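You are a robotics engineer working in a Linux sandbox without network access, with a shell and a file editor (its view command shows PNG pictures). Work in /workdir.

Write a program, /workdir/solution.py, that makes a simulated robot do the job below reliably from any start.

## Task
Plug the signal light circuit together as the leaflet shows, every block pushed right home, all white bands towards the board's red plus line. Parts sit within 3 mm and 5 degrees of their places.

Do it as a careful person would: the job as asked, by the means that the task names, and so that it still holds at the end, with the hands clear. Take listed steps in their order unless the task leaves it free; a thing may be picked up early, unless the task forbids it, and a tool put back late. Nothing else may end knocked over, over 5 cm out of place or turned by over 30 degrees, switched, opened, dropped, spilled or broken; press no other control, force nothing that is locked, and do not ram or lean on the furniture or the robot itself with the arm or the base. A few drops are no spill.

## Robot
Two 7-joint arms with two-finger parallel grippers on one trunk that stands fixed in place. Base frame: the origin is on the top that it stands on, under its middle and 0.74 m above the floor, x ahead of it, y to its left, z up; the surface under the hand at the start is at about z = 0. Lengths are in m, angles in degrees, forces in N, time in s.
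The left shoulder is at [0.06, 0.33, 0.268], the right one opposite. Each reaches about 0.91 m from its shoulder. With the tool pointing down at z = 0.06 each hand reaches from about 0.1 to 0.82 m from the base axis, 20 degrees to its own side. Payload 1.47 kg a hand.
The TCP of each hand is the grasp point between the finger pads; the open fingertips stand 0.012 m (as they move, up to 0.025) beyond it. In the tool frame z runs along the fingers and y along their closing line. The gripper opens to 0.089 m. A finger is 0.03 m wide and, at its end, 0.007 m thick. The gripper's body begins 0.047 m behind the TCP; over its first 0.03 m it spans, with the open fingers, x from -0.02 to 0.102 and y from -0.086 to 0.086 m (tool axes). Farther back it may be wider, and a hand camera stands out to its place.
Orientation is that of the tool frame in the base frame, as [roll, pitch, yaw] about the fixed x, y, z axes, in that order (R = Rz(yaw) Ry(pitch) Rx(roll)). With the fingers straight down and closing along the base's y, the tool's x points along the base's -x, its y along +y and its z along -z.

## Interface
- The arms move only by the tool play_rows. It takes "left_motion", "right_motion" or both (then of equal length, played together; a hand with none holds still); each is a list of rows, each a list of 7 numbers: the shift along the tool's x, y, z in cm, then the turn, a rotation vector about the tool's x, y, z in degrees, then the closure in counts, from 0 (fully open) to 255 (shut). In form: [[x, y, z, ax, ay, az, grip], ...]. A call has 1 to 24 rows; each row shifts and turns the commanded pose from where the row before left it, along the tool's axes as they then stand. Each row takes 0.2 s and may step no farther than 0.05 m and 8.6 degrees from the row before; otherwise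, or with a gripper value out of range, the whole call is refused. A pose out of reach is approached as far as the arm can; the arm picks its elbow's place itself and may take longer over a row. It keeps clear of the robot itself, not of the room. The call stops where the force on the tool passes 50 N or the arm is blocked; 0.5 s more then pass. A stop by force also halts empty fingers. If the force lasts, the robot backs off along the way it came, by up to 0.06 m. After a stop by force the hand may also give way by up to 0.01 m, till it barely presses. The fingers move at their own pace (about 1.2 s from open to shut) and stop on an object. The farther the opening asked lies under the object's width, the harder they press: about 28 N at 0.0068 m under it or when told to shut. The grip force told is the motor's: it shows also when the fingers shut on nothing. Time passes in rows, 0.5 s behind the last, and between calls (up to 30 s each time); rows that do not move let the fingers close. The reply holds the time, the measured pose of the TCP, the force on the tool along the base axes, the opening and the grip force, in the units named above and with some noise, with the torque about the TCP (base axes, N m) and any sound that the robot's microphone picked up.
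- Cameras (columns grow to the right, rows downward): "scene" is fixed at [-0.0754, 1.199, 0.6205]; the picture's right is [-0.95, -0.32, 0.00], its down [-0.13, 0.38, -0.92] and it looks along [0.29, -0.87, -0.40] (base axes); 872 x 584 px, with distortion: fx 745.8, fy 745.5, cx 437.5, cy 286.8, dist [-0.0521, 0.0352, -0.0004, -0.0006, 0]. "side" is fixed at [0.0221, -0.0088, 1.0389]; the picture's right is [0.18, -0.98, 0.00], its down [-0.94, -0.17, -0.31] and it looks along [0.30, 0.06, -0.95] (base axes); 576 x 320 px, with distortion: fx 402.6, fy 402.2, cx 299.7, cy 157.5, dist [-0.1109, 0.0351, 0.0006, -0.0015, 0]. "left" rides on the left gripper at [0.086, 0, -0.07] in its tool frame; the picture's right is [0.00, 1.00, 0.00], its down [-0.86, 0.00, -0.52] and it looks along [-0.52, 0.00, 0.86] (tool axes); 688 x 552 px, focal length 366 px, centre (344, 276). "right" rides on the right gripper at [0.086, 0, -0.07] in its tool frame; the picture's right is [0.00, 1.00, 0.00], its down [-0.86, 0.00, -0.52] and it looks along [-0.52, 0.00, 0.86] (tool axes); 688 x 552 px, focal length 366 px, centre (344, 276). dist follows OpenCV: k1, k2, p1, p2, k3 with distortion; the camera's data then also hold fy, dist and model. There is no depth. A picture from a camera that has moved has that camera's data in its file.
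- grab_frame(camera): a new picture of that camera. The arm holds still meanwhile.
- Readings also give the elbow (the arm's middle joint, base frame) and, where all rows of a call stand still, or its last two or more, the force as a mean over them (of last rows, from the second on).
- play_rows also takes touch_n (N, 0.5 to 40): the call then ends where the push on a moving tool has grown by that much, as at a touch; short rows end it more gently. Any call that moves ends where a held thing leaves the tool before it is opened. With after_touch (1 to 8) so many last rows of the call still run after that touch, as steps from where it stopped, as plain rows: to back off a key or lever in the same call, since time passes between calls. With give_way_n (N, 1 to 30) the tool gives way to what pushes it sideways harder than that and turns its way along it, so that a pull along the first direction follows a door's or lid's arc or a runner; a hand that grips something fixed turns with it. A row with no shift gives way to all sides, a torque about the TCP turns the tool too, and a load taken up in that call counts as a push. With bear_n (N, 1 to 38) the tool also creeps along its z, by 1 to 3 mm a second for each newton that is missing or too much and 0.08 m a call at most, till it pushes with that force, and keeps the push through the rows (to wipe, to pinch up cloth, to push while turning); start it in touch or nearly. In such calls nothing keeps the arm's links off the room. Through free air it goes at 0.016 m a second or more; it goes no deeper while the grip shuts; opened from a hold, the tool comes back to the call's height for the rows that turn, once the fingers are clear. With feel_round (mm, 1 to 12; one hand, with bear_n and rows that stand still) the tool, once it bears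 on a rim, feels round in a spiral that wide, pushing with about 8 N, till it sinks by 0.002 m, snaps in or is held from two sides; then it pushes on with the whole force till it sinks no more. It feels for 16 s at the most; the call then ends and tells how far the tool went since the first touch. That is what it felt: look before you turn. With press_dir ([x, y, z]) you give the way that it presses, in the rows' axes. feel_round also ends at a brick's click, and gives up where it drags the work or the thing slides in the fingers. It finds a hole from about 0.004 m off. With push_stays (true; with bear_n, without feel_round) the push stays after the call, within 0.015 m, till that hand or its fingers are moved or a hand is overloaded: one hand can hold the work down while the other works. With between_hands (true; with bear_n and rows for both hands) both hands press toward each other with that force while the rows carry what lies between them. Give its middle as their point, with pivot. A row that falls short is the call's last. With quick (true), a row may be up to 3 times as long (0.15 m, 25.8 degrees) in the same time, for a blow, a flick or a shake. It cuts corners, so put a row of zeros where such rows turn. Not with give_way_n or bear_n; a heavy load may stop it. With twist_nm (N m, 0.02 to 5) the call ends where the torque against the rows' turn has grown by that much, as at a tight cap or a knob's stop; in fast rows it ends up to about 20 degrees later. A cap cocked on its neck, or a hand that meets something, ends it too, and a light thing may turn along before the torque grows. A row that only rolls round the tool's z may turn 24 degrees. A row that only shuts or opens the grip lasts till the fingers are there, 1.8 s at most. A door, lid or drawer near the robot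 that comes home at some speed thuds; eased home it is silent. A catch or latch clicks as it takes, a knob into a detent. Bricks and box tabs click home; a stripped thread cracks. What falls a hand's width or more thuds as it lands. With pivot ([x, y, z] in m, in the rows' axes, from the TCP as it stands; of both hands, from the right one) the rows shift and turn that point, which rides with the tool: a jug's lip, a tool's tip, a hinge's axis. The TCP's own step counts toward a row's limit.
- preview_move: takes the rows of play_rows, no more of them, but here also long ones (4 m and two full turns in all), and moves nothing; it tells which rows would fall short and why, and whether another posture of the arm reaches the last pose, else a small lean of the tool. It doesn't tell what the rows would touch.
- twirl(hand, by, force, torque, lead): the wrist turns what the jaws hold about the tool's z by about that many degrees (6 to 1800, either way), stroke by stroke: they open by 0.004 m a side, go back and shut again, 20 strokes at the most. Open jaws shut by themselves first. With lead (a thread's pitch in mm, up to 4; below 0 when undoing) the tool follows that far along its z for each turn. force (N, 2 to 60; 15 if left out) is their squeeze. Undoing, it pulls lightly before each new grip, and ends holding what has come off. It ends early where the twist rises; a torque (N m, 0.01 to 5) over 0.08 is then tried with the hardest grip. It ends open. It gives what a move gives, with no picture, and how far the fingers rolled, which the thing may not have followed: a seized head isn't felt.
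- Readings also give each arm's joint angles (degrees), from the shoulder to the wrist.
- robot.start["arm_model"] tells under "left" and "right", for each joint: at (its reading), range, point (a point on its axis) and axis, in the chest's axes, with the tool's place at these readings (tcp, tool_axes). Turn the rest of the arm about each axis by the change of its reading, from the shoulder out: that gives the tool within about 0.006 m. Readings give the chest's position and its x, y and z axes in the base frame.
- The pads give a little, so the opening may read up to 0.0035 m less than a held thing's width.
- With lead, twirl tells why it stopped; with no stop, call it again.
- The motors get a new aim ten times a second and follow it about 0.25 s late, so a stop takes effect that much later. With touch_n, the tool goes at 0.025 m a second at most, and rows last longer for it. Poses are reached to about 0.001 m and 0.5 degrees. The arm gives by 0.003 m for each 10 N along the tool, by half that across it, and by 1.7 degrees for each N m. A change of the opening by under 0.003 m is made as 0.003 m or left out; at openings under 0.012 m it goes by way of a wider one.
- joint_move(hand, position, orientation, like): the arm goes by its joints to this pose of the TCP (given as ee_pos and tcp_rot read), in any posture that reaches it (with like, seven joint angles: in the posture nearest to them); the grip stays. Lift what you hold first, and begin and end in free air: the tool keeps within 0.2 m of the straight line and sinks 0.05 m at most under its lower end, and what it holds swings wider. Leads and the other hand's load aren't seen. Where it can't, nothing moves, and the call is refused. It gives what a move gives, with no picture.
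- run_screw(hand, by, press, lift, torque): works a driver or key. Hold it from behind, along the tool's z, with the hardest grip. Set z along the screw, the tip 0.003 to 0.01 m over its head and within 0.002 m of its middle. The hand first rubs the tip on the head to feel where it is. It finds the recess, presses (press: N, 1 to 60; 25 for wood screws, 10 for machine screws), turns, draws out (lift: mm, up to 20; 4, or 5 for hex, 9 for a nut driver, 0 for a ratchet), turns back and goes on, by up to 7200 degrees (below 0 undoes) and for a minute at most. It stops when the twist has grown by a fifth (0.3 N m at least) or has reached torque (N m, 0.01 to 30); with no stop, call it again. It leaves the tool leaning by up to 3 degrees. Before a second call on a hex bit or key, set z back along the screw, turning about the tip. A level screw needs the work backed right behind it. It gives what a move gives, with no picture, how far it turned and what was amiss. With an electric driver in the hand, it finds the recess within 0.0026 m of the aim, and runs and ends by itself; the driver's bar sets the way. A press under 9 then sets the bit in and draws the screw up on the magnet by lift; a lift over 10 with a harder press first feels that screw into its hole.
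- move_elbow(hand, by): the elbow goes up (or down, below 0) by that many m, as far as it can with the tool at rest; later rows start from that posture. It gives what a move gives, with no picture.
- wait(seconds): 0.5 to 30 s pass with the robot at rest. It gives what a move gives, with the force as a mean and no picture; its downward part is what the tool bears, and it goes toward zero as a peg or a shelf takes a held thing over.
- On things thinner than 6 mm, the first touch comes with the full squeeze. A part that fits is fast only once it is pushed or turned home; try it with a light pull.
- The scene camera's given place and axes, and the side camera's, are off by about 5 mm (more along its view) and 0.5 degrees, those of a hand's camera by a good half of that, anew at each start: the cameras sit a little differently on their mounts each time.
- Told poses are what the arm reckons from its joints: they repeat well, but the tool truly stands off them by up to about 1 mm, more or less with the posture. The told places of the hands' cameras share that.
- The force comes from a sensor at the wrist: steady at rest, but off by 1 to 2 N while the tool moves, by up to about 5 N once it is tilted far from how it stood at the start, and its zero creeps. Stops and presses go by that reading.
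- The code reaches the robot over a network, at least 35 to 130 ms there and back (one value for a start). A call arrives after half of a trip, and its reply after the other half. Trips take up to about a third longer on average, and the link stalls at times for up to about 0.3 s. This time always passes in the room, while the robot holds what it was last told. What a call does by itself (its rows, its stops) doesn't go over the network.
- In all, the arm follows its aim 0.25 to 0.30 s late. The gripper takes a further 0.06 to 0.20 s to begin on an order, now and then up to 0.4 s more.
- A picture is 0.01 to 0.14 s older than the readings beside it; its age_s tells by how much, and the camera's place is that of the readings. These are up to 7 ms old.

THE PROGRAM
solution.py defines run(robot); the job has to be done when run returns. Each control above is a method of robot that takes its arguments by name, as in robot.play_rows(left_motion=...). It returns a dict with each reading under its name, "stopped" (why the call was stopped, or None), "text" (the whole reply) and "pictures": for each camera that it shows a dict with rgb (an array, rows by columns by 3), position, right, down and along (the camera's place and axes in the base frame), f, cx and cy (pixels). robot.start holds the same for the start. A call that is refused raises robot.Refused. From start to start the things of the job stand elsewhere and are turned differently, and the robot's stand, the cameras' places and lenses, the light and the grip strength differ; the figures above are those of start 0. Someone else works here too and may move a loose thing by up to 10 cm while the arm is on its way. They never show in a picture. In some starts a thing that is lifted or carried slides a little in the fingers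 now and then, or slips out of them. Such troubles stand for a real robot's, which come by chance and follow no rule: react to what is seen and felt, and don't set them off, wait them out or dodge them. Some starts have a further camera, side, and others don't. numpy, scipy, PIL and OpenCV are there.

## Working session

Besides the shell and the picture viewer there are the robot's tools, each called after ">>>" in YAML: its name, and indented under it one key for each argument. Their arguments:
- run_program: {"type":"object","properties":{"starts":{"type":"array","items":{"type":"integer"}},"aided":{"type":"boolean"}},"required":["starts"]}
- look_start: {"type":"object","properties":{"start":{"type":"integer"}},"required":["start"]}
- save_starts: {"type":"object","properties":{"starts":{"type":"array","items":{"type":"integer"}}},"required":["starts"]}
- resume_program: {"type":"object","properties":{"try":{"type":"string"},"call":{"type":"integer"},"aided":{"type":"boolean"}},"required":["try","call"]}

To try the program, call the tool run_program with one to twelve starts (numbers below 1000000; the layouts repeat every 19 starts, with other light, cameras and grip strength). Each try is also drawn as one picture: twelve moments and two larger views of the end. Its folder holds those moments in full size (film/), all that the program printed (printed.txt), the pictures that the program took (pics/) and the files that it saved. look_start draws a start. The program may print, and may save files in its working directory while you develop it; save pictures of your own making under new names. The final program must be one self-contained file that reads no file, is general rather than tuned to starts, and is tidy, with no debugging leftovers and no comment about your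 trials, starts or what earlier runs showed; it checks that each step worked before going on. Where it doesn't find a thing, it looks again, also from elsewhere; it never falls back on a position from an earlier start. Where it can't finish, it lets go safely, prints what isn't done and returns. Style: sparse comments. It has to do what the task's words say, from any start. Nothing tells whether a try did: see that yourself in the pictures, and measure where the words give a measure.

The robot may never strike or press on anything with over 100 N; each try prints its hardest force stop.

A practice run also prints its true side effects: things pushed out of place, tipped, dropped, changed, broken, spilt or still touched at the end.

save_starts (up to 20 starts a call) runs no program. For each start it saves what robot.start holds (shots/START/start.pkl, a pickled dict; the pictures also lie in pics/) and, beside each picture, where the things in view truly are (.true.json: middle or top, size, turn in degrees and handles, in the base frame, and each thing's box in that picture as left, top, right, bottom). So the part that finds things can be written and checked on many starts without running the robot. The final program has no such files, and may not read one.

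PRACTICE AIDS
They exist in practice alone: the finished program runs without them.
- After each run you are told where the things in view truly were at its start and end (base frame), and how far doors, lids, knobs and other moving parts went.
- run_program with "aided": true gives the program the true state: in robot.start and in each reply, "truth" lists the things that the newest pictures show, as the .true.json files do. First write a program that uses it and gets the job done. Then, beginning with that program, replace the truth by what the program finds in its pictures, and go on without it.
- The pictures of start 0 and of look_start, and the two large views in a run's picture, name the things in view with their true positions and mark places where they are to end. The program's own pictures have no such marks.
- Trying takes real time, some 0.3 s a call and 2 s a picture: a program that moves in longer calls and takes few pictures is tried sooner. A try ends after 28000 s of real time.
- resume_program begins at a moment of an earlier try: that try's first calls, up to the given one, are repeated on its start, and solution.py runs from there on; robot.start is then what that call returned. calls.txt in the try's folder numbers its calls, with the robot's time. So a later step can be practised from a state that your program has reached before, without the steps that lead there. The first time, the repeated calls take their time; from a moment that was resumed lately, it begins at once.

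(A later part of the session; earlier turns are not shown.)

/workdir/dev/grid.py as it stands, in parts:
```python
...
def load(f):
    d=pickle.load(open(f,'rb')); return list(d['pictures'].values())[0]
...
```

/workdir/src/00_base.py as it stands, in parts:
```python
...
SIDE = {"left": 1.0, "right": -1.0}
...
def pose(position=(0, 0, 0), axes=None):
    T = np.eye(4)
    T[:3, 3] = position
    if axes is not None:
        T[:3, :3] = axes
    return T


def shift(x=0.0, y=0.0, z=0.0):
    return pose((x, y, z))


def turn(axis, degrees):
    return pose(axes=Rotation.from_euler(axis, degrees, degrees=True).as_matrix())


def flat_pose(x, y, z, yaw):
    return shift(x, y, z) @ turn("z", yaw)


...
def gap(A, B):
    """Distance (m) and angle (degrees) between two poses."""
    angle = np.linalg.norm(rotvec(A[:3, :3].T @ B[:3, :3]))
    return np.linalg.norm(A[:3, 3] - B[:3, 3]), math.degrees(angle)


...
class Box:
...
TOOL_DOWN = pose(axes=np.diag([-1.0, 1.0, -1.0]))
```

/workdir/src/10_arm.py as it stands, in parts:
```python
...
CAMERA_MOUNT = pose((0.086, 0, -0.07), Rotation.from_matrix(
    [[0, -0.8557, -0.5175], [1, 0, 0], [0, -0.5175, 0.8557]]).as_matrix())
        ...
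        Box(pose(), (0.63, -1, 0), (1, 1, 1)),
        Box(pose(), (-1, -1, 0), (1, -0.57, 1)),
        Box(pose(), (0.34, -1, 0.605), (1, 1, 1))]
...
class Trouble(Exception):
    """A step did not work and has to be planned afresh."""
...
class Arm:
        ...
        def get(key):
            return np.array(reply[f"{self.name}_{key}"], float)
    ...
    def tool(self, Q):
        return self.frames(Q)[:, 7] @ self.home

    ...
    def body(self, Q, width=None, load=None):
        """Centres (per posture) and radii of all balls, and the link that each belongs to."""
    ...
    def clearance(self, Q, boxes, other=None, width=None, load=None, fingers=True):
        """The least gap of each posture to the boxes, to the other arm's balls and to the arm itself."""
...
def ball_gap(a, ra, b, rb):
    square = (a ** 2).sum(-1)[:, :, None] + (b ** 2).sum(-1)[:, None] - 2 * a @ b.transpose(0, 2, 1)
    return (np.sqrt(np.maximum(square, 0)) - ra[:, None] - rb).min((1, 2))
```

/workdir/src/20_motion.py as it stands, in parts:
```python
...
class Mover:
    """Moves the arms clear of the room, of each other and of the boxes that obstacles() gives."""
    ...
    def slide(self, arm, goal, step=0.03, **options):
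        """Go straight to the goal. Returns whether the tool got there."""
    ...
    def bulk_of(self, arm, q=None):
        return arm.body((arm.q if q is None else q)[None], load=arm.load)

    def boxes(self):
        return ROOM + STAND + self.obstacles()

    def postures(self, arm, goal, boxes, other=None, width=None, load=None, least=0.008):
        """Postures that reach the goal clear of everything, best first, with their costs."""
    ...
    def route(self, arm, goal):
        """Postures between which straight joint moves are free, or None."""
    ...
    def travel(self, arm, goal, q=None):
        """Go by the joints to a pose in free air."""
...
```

View /tmp/m.png

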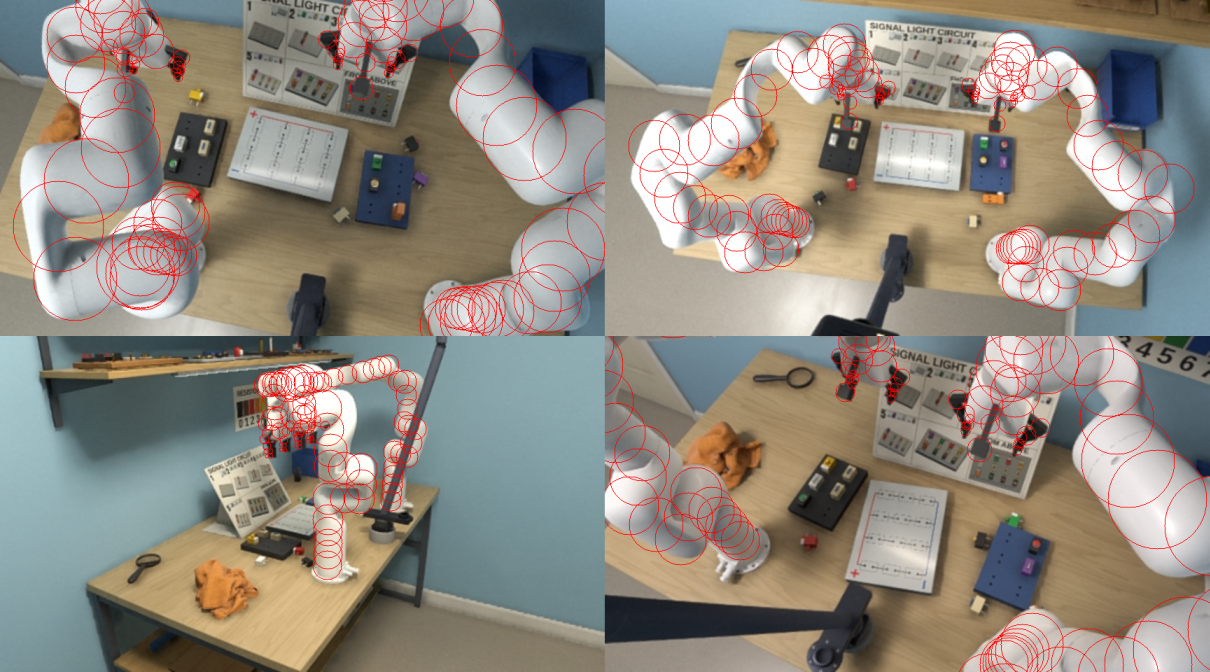

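```bash
cd /workdir; sed -i 's/(1, -0.57, 1)/(1, -0.60, 1)/' src/10_arm.py; cat >> src/20_motion.py <<'E'

    def make_room(self, arm, Q, always=False):
        """Take the other arm out of the way of these postures."""
        other = self.other(arm)
        centres, radii, links = arm.body(np.array(Q), load=arm.load)

        def room(q):
            theirs = self.bulk_of(other, q)
            return ball_gap(centres, radii, theirs[0][:, theirs[2] > 0], theirs[1][theirs[2] > 0]).min()

        if not always and room(other.q) > 0.07:
            return
        rests = np.radians([(heading, lean, 0, fold, 0, 180 + lean * -1 - fold, 0)
                            for heading, lean, fold in ((-15, -55, 150), (-45, -50, 155), (-115, -25, 150),
                                                        (-160, -5, 130), (-150, 20, 110))])
        rests[:, 6] = np.clip(other.q[6], -2.5, 2.5)
        rests = rests[other.clearance(rests, self.boxes(), load=other.load) > 0.015]
        gaps = np.array([min(room(q), 0.09) for q in rests])
        q = rests[gaps.argmax()]
        if np.abs(q - other.q).max() > 0.15:
            self.travel(other, other.tool(q[None])[0], q)

    def visit(self, arm, goal, q=None, then=()):
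        """Travel to the goal, with the other arm clear of it and of the postures that follow."""
        if q is None:
            Q, _ = self.postures(arm, goal, self.boxes(), load=arm.load)
            if not len(Q):
                raise Trouble(f"the {arm.name} arm cannot get there")
            q = Q[0]
        self.make_room(arm, [q, *then])
        if self.route(arm, q) is None:
            self.make_room(arm, np.linspace(arm.q, q, 6), always=True)
        self.travel(arm, goal, q)
E
sed -i 's/180 + lean \* -1 - fold/180 - lean - fold/' src/20_motion.py
cat > dev/e6.py <<'E'

import pickle, time
def run(robot):
    t0=time.time()
    obst=[Box(pose(),(0.05,-0.5,0),(0.55,0.55,0.09)),Box(shift(0.40)@turn('y',30),(0,-1,0),(0.2,1,0.31))]
    m=Mover(robot,lambda:obst)
    pics=[]
    def snap(arm,tag):
        r=robot.grab_frame(camera=arm.name)
        p=dict(r['pictures'][arm.name]); p['rgb']=cv2.imencode('.png',p['rgb'])[1]
        pics.append(dict(tag=tag,hand=arm.name,pic=p,pose=arm.pose,aim=arm.aim,q=arm.q,width=arm.width,truth=r.get('truth')))
    def visit(arm,g):
        Q,_=m.postures(arm,g,m.boxes())
        try:
            m.visit(arm,g)
            print(arm.name,np.round(g[:3,3],3),np.round(np.degrees(Q[0])),np.round(np.degrees(arm.q)),np.round(gap(arm.pose,g),4),m.text.split('\n')[0],'real %.1f'%(time.time()-t0))
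            return True
        except Trouble as e: print('TROUBLE',arm.name,g[:3,3],e,m.text[-200:])
    for arm in m.arms.values():
        g=arm.aim.copy(); g[0,3]=min(g[0,3]-0.03,0.33); g[2,3]=min(g[2,3]-0.01,0.25)
        m.slide(arm,g,0.04)
    for arm in m.arms.values():
        s=SIDE[arm.name]
        for x,y in ((0.19,0.10),(0.19,0.31),(0.35,0.33),(0.35,0.10)):
            R=turn('y',15)@TOOL_DOWN
            g=shift(x,s*y,0.31)@R@shift(*-CAMERA_MOUNT[:3,3])
            if visit(arm,g): snap(arm,'survey')
    T={t['name']:t for t in robot.start['truth']}
    b=T['plug-in board']; l=T['signal circuit leaflet']
    obst[1]=Box(flat_pose(l['centre'][0],l['centre'][1],0,l['yaw']+90)@shift(-0.0965)@turn('y',30),(0,-0.21,0),(0.1,0.21,0.31))
    for arm in m.arms.values():
        for yaw in (60,180,-60):
            g=flat_pose(b['centre'][0],b['centre'][1],0.145,yaw)@TOOL_DOWN@shift(-0.02)
            if visit(arm,g): snap(arm,'calib')
    pickle.dump(dict(pics=pics,truth=robot.start['truth']),open('data.pkl','wb'))
E
cat src/00_base.py src/10_arm.py src/20_motion.py dev/e6.py > solution.py
```

```text
(no output)
```

>>> run_program:
  starts: [4,18]
  aided: true

```text
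start 4: the program ran to its end; ended at 51 s after 34 calls; force stops 0; side effects: none; picture: runs/007_start4/film.png
truly, at the start (base frame, m): plug-in board middle [0.335, 0.02, 0.014], turned -90.0 degrees; battery block middle [0.187, -0.28, 0.01], turned 59.0 degrees; fuse block middle [0.297, 0.383, 0.011], turned 8.0 degrees; link block middle [0.335, -0.257, 0.029], turned -90.0 degrees; green button block middle [0.158, 0.317, 0.011], turned -110.0 degrees; resistor block middle [0.393, 0.233, 0.029], turned -90.0 degrees; green light block middle [0.465, -0.207, 0.011], turned -167.0 degrees; red button block middle [0.361, -0.313, 0.011], turned -167.0 degrees; resistor block middle [0.152, -0.156, 0.011], turned 162.0 degrees; red light block middle [0.222, 0.256, 0.011], turned 101.0 degrees; yellow button block middle [0.335, -0.193, 0.029], turned -90.0 degrees; resistor block middle [0.335, 0.233, 0.029], turned -90.0 degrees; yellow light block middle [0.393, 0.297, 0.033], turned 90.0 degrees; blue block rack middle [0.335, -0.225, 0.011], turned -90.0 degrees; signal circuit leaflet middle [0.583, 0.057, 0.133], turned -86.0 degrees; black block rack middle [0.335, 0.265, 0.011], turned -90.0 degrees
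truly, at the end (base frame, m): plug-in board middle [0.335, 0.02, 0.014], turned -90.0 degrees; battery block middle [0.187, -0.28, 0.01], turned 59.0 degrees; fuse block middle [0.297, 0.383, 0.011], turned 8.0 degrees; link block middle [0.335, -0.257, 0.029], turned -90.0 degrees; green button block middle [0.158, 0.317, 0.011], turned -110.0 degrees; resistor block middle [0.393, 0.233, 0.029], turned -90.0 degrees; green light block middle [0.465, -0.207, 0.011], turned -167.0 degrees; red button block middle [0.361, -0.313, 0.011], turned -167.0 degrees; resistor block middle [0.152, -0.156, 0.011], turned 162.0 degrees; red light block middle [0.222, 0.256, 0.011], turned 101.0 degrees; yellow button block middle [0.335, -0.193, 0.029], turned -90.0 degrees; resistor block middle [0.335, 0.233, 0.029], turned -90.0 degrees; yellow light block middle [0.393, 0.297, 0.033], turned 90.0 degrees; signal circuit leaflet middle [0.583, 0.057, 0.133], turned -86.0 degrees; blue block rack middle [0.335, -0.225, 0.011], turned -90.0 degrees; black block rack middle [0.335, 0.265, 0.011], turned -90.0 degrees
left [0.255 0.1   0.22 ] [  42.  -24.    0.  140.   11.   75. -142.] [  42.  -24.    0.  140.   10.   75. -142.] [0.0006 0.3876] time: 5.7 real 4.0
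left [0.255 0.31  0.22 ] [  32.  -47.  -22.  152.  -11.   88. -159.] [  33.  -47.  -23.  152.  -12.   88. -159.] [0.0008 0.1991] time: 7.9 real 7.1
left [0.415 0.33  0.22 ] [  61.  -17.  -56.  126.  -12.   79. -168.] [  59.  -17.  -54.  126.  -12.   79. -169.] [0.0007 0.1   ] time: 10.3 real 9.8
left [0.415 0.1   0.22 ] [  36.    2.   -7.  114.    8.   77. -154.] [  42.    2.  -13.  114.    8.   77. -154.] [0.0008 0.1414] time: 12.2 real 12.4
right [ 0.255 -0.1    0.22 ] [  41.  -24.    1.  140.   11.   75. -142.] [  41.  -23.    1.  140.   11.   75. -142.] [0.0004 0.2236] time: 14.3 real 15.4
right [ 0.255 -0.31   0.22 ] [  32.  -47.  -22.  152.  -11.   88. -159.] [  33.  -48.  -23.  152.  -12.   88. -159.] [0.0004 0.2236] time: 15.8 real 17.4
right [ 0.415 -0.33   0.22 ] [  61.  -17.  -56.  126.  -12.   79. -168.] [  59.  -17.  -54.  126.  -12.   79. -168.] [0.0007 0.1218] time: 18.1 real 19.8
right [ 0.415 -0.1    0.22 ] [  36.    2.   -7.  114.    8.   77. -154.] [  45.    2.  -16.  114.    8.   77. -154.] [0.0011 0.1218] time: 22.9 real 24.2
left [0.345 0.037 0.145] [ 45.  -5.   1. 137.   0.  48. -74.] [ 43.  -5.   3. 137.  -0.  48. -74.] [0.0007 0.5097] time: 27.3 real 29.1
left [0.315 0.02  0.145] [ 50.  -6.   1. 139.   0.  48.  51.] [ 46.  -6.   5. 139.   1.  48.  50.] [0.0006 0.    ] time: 30.6 real 32.5
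left [0.345 0.003 0.145] [-44. -32.  87. 130.  38.  58. 141.] [-44. -32.  87. 130.  38.  59. 140.] [0.0005 0.2828] time: 33.6 real 35.9
right [0.345 0.037 0.145] [ 92.   7. -40. 125.   6.  50. 168.] [ 88.   7. -36. 125.   5.  50. 168.] [0.0005 0.374 ] time: 43.3 real 44.1
right [0.315 0.02  0.145] [ 54.  -1.   0. 132.  -0.  48.  54.] [ 81.  -1. -27. 132.  -0.  48.  54.] [0.0005 0.1414] time: 47.2 real 47.9
right [0.345 0.003 0.145] [ 49.   0.  -0. 131.  -0.  48. -71.] [ 74.   0. -24. 131.   0.  49. -71.] [0.0005 0.3001] time: 50.6 real 51.2

start 18: the program ran to its end; ended at 52 s after 33 calls; force stops 0; side effects: none; picture: runs/007_start18/film.png
truly, at the start (base frame, m): plug-in board middle [0.235, 0.07, 0.014], turned -90.0 degrees; battery block middle [0.177, -0.207, 0.047], turned -90.0 degrees; fuse block middle [0.21, 0.417, 0.011], turned -6.0 degrees; link block middle [0.235, -0.207, 0.029], turned -90.0 degrees; green button block middle [0.176, 0.344, 0.029], turned -93.0 degrees; resistor block middle [0.288, 0.274, 0.029], turned -93.0 degrees; green light block middle [0.293, -0.143, 0.033], turned -90.0 degrees; red button block middle [0.361, -0.208, 0.011], turned 154.0 degrees; resistor block middle [0.113, -0.203, 0.011], turned -96.0 degrees; red light block middle [0.173, 0.28, 0.033], turned 87.0 degrees; yellow button block middle [0.198, -0.087, 0.011], turned -21.0 degrees; resistor block middle [0.23, 0.277, 0.029], turned -93.0 degrees; yellow light block middle [0.292, 0.338, 0.033], turned 87.0 degrees; black block rack middle [0.232, 0.309, 0.011], turned -93.0 degrees; signal circuit leaflet middle [0.503, 0.121, 0.133], turned -93.0 degrees; blue block rack middle [0.235, -0.175, 0.011], turned -90.0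 degrees
truly, at the end (base frame, m): plug-in board middle [0.235, 0.07, 0.014], turned -90.0 degrees; battery block middle [0.177, -0.207, 0.047], turned -90.0 degrees; fuse block middle [0.21, 0.417, 0.011], turned -6.0 degrees; link block middle [0.235, -0.207, 0.029], turned -90.0 degrees; green button block middle [0.176, 0.344, 0.029], turned -93.0 degrees; resistor block middle [0.288, 0.274, 0.029], turned -93.0 degrees; green light block middle [0.293, -0.143, 0.033], turned -90.0 degrees; red button block middle [0.361, -0.208, 0.011], turned 154.0 degrees; resistor block middle [0.113, -0.203, 0.011], turned -96.0 degrees; red light block middle [0.173, 0.28, 0.033], turned 87.0 degrees; yellow button block middle [0.198, -0.087, 0.011], turned -21.0 degrees; resistor block middle [0.23, 0.277, 0.029], turned -93.0 degrees; yellow light block middle [0.292, 0.338, 0.033], turned 87.0 degrees; blue block rack middle [0.235, -0.175, 0.011], turned -90.0 degrees; signal circuit leaflet middle [0.503, 0.121, 0.133], turned -93.0 degrees; black block rack middle [0.232, 0.309, 0.011], turned -93.0 degrees
left [0.255 0.1   0.22 ] [  42.  -24.    0.  140.   11.   75. -142.] [  44.  -24.   -1.  140.   10.   75. -141.] [0.0003 0.1   ] time: 11.3 real 8.8
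left [0.255 0.31  0.22 ] [  32.  -47.  -22.  152.  -11.   88. -159.] [  33.  -48.  -23.  152.  -12.   88. -159.] [0.0005 0.3542] time: 12.7 real 11.4
left [0.415 0.33  0.22 ] [  61.  -17.  -56.  126.  -12.   79. -168.] [  59.  -17.  -55.  126.  -12.   79. -169.] [0.0007 0.2   ] time: 15.2 real 14.1
left [0.415 0.1   0.22 ] [  36.    2.   -7.  114.    8.   77. -154.] [  45.    2.  -16.  115.    8.   77. -154.] [0.0008 0.2236] time: 17.9 real 17.0
right [ 0.255 -0.1    0.22 ] [  41.  -24.    1.  140.   11.   75. -142.] [  42.  -24.    1.  140.   11.   75. -142.] [0.0009 0.2229] time: 20.1 real 20.0
right [ 0.255 -0.31   0.22 ] [  32.  -47.  -22.  152.  -11.   88. -159.] [  33.  -47.  -23.  152.  -12.   88. -159.] [0.0007 0.1   ] time: 21.8 real 22.0
right [ 0.415 -0.33   0.22 ] [  61.  -17.  -56.  126.  -12.   79. -168.] [  59.  -16.  -54.  126.  -12.   79. -169.] [0.0005 0.1587] time: 24.2 real 24.6
right [ 0.415 -0.1    0.22 ] [  36.    2.   -7.  114.    8.   77. -154.] [  43.    2.  -14.  114.    8.   77. -154.] [0.0015 0.399 ] time: 28.9 real 29.2
left [0.245 0.087 0.145] [ 52. -26.   0. 156.   0.  50. -67.] [ 52. -26.   1. 156.   0.  50. -67.] [0.0009 0.3317] time: 31.4 real 31.9
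left [0.215 0.07  0.145] [ 59. -27.   0. 157.   0.  50.  59.] [ 57. -27.   3. 157.   1.  50.  58.] [0.0003 0.1732] time: 34.9 real 35.7
left [0.245 0.053 0.145] [ 26. -23.  30. 151.  15.  50. 164.] [ 25. -23.  31. 151.  15.  50. 164.] [0.0009 0.1414] time: 38.0 real 38.7
right [0.245 0.087 0.145] [   8.    7.   59.  127.   -8.   50. -168.] [   8.    7.   58.  127.   -8.   49. -168.] [0.0003 0.2236] time: 42.9 real 43.6
right [0.215 0.07  0.145] [ 69.  -1.   0. 133.   0.  48.  69.] [ 41.  -1.  28. 133.   1.  48.  68.] [0.0009 0.    ] time: 48.5 real 48.4
right [0.245 0.053 0.145] [ 65.  -2.  -0. 134.  -0.  48. -56.] [ 59.  -2.   5. 134.   0.  48. -56.] [0.0006 0.1414] time: 52.0 real 52.1
```

```bash
cd /workdir; cat $(ls -d runs/* | tail -1)/printed.txt | cut -c1-200
```

```text
left [0.255 0.1   0.22 ] [  42.  -24.    0.  140.   11.   75. -142.] [  42.  -24.    0.  140.   10.   75. -142.] [0.0006 0.3876] time: 5.7 real 4.0
left [0.255 0.31  0.22 ] [  32.  -47.  -22.  152.  -11.   88. -159.] [  33.  -47.  -23.  152.  -12.   88. -159.] [0.0008 0.1991] time: 7.9 real 7.1
left [0.415 0.33  0.22 ] [  61.  -17.  -56.  126.  -12.   79. -168.] [  59.  -17.  -54.  126.  -12.   79. -169.] [0.0007 0.1   ] time: 10.3 real 9.8
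left [0.415 0.1   0.22 ] [  36.    2.   -7.  114.    8.   77. -154.] [  42.    2.  -13.  114.    8.   77. -154.] [0.0008 0.1414] time: 12.2 real 12.4
right [ 0.255 -0.1    0.22 ] [  41.  -24.    1.  140.   11.   75. -142.] [  41.  -23.    1.  140.   11.   75. -142.] [0.0004 0.2236] time: 14.3 real 15.4
right [ 0.255 -0.31   0.22 ] [  32.  -47.  -22.  152.  -11.   88. -159.] [  33.  -48.  -23.  152.  -12.   88. -159.] [0.0004 0.2236] time: 15.8 real 17.4
right [ 0.415 -0.33   0.22 ] [  61.  -17.  -56.  126.  -12.   79. -168.] [  59.  -17.  -54.  126.  -12.   79. -168.] [0.0007 0.1218] time: 18.1 real 19.8
right [ 0.415 -0.1    0.22 ] [  36.    2.   -7.  114.    8.   77. -154.] [  45.    2.  -16.  114.    8.   77. -154.] [0.0011 0.1218] time: 22.9 real 24.2
left [0.345 0.037 0.145] [ 45.  -5.   1. 137.   0.  48. -74.] [ 43.  -5.   3. 137.  -0.  48. -74.] [0.0007 0.5097] time: 27.3 real 29.1
left [0.315 0.02  0.145] [ 50.  -6.   1. 139.   0.  48.  51.] [ 46.  -6.   5. 139.   1.  48.  50.] [0.0006 0.    ] time: 30.6 real 32.5
left [0.345 0.003 0.145] [-44. -32.  87. 130.  38.  58. 141.] [-44. -32.  87. 130.  38.  59. 140.] [0.0005 0.2828] time: 33.6 real 35.9
right [0.345 0.037 0.145] [ 92.   7. -40. 125.   6.  50. 168.] [ 88.   7. -36. 125.   5.  50. 168.] [0.0005 0.374 ] time: 43.3 real 44.1
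right [0.315 0.02  0.145] [ 54.  -1.   0. 132.  -0.  48.  54.] [ 81.  -1. -27. 132.  -0.  48.  54.] [0.0005 0.1414] time: 47.2 real 47.9
right [0.345 0.003 0.145] [ 49.   0.  -0. 131.  -0.  48. -71.] [ 74.   0. -24. 131.   0.  49. -71.] [0.0005 0.3001] time: 50.6 real 51.2
```

```bash
cd /workdir; python3 - <<'E'
import pickle,cv2,numpy as np
d=pickle.load(open('runs/007_start4/data.pkl','rb'))
ims=[cv2.imdecode(p['pic']['rgb'],1)[::-1,::-1,::-1] for p in d['pics']]
o=[2,3,7,6,1,0,4,5,8,9,10,11]
ims=[cv2.resize(ims[i],None,fx=0.7,fy=0.7,interpolation=cv2.INTER_AREA) for i in o]
cv2.imwrite('/tmp/m.png',np.vstack([np.hstack(ims[i:i+4]) for i in (0,4,8)]))
E
sed -i "s/^            print(arm.name,np.round(g.*$/            pass/" dev/e6.py; cat src/00_base.py src/10_arm.py src/20_motion.py dev/e6.py > solution.py
```

```text
(no output)
```

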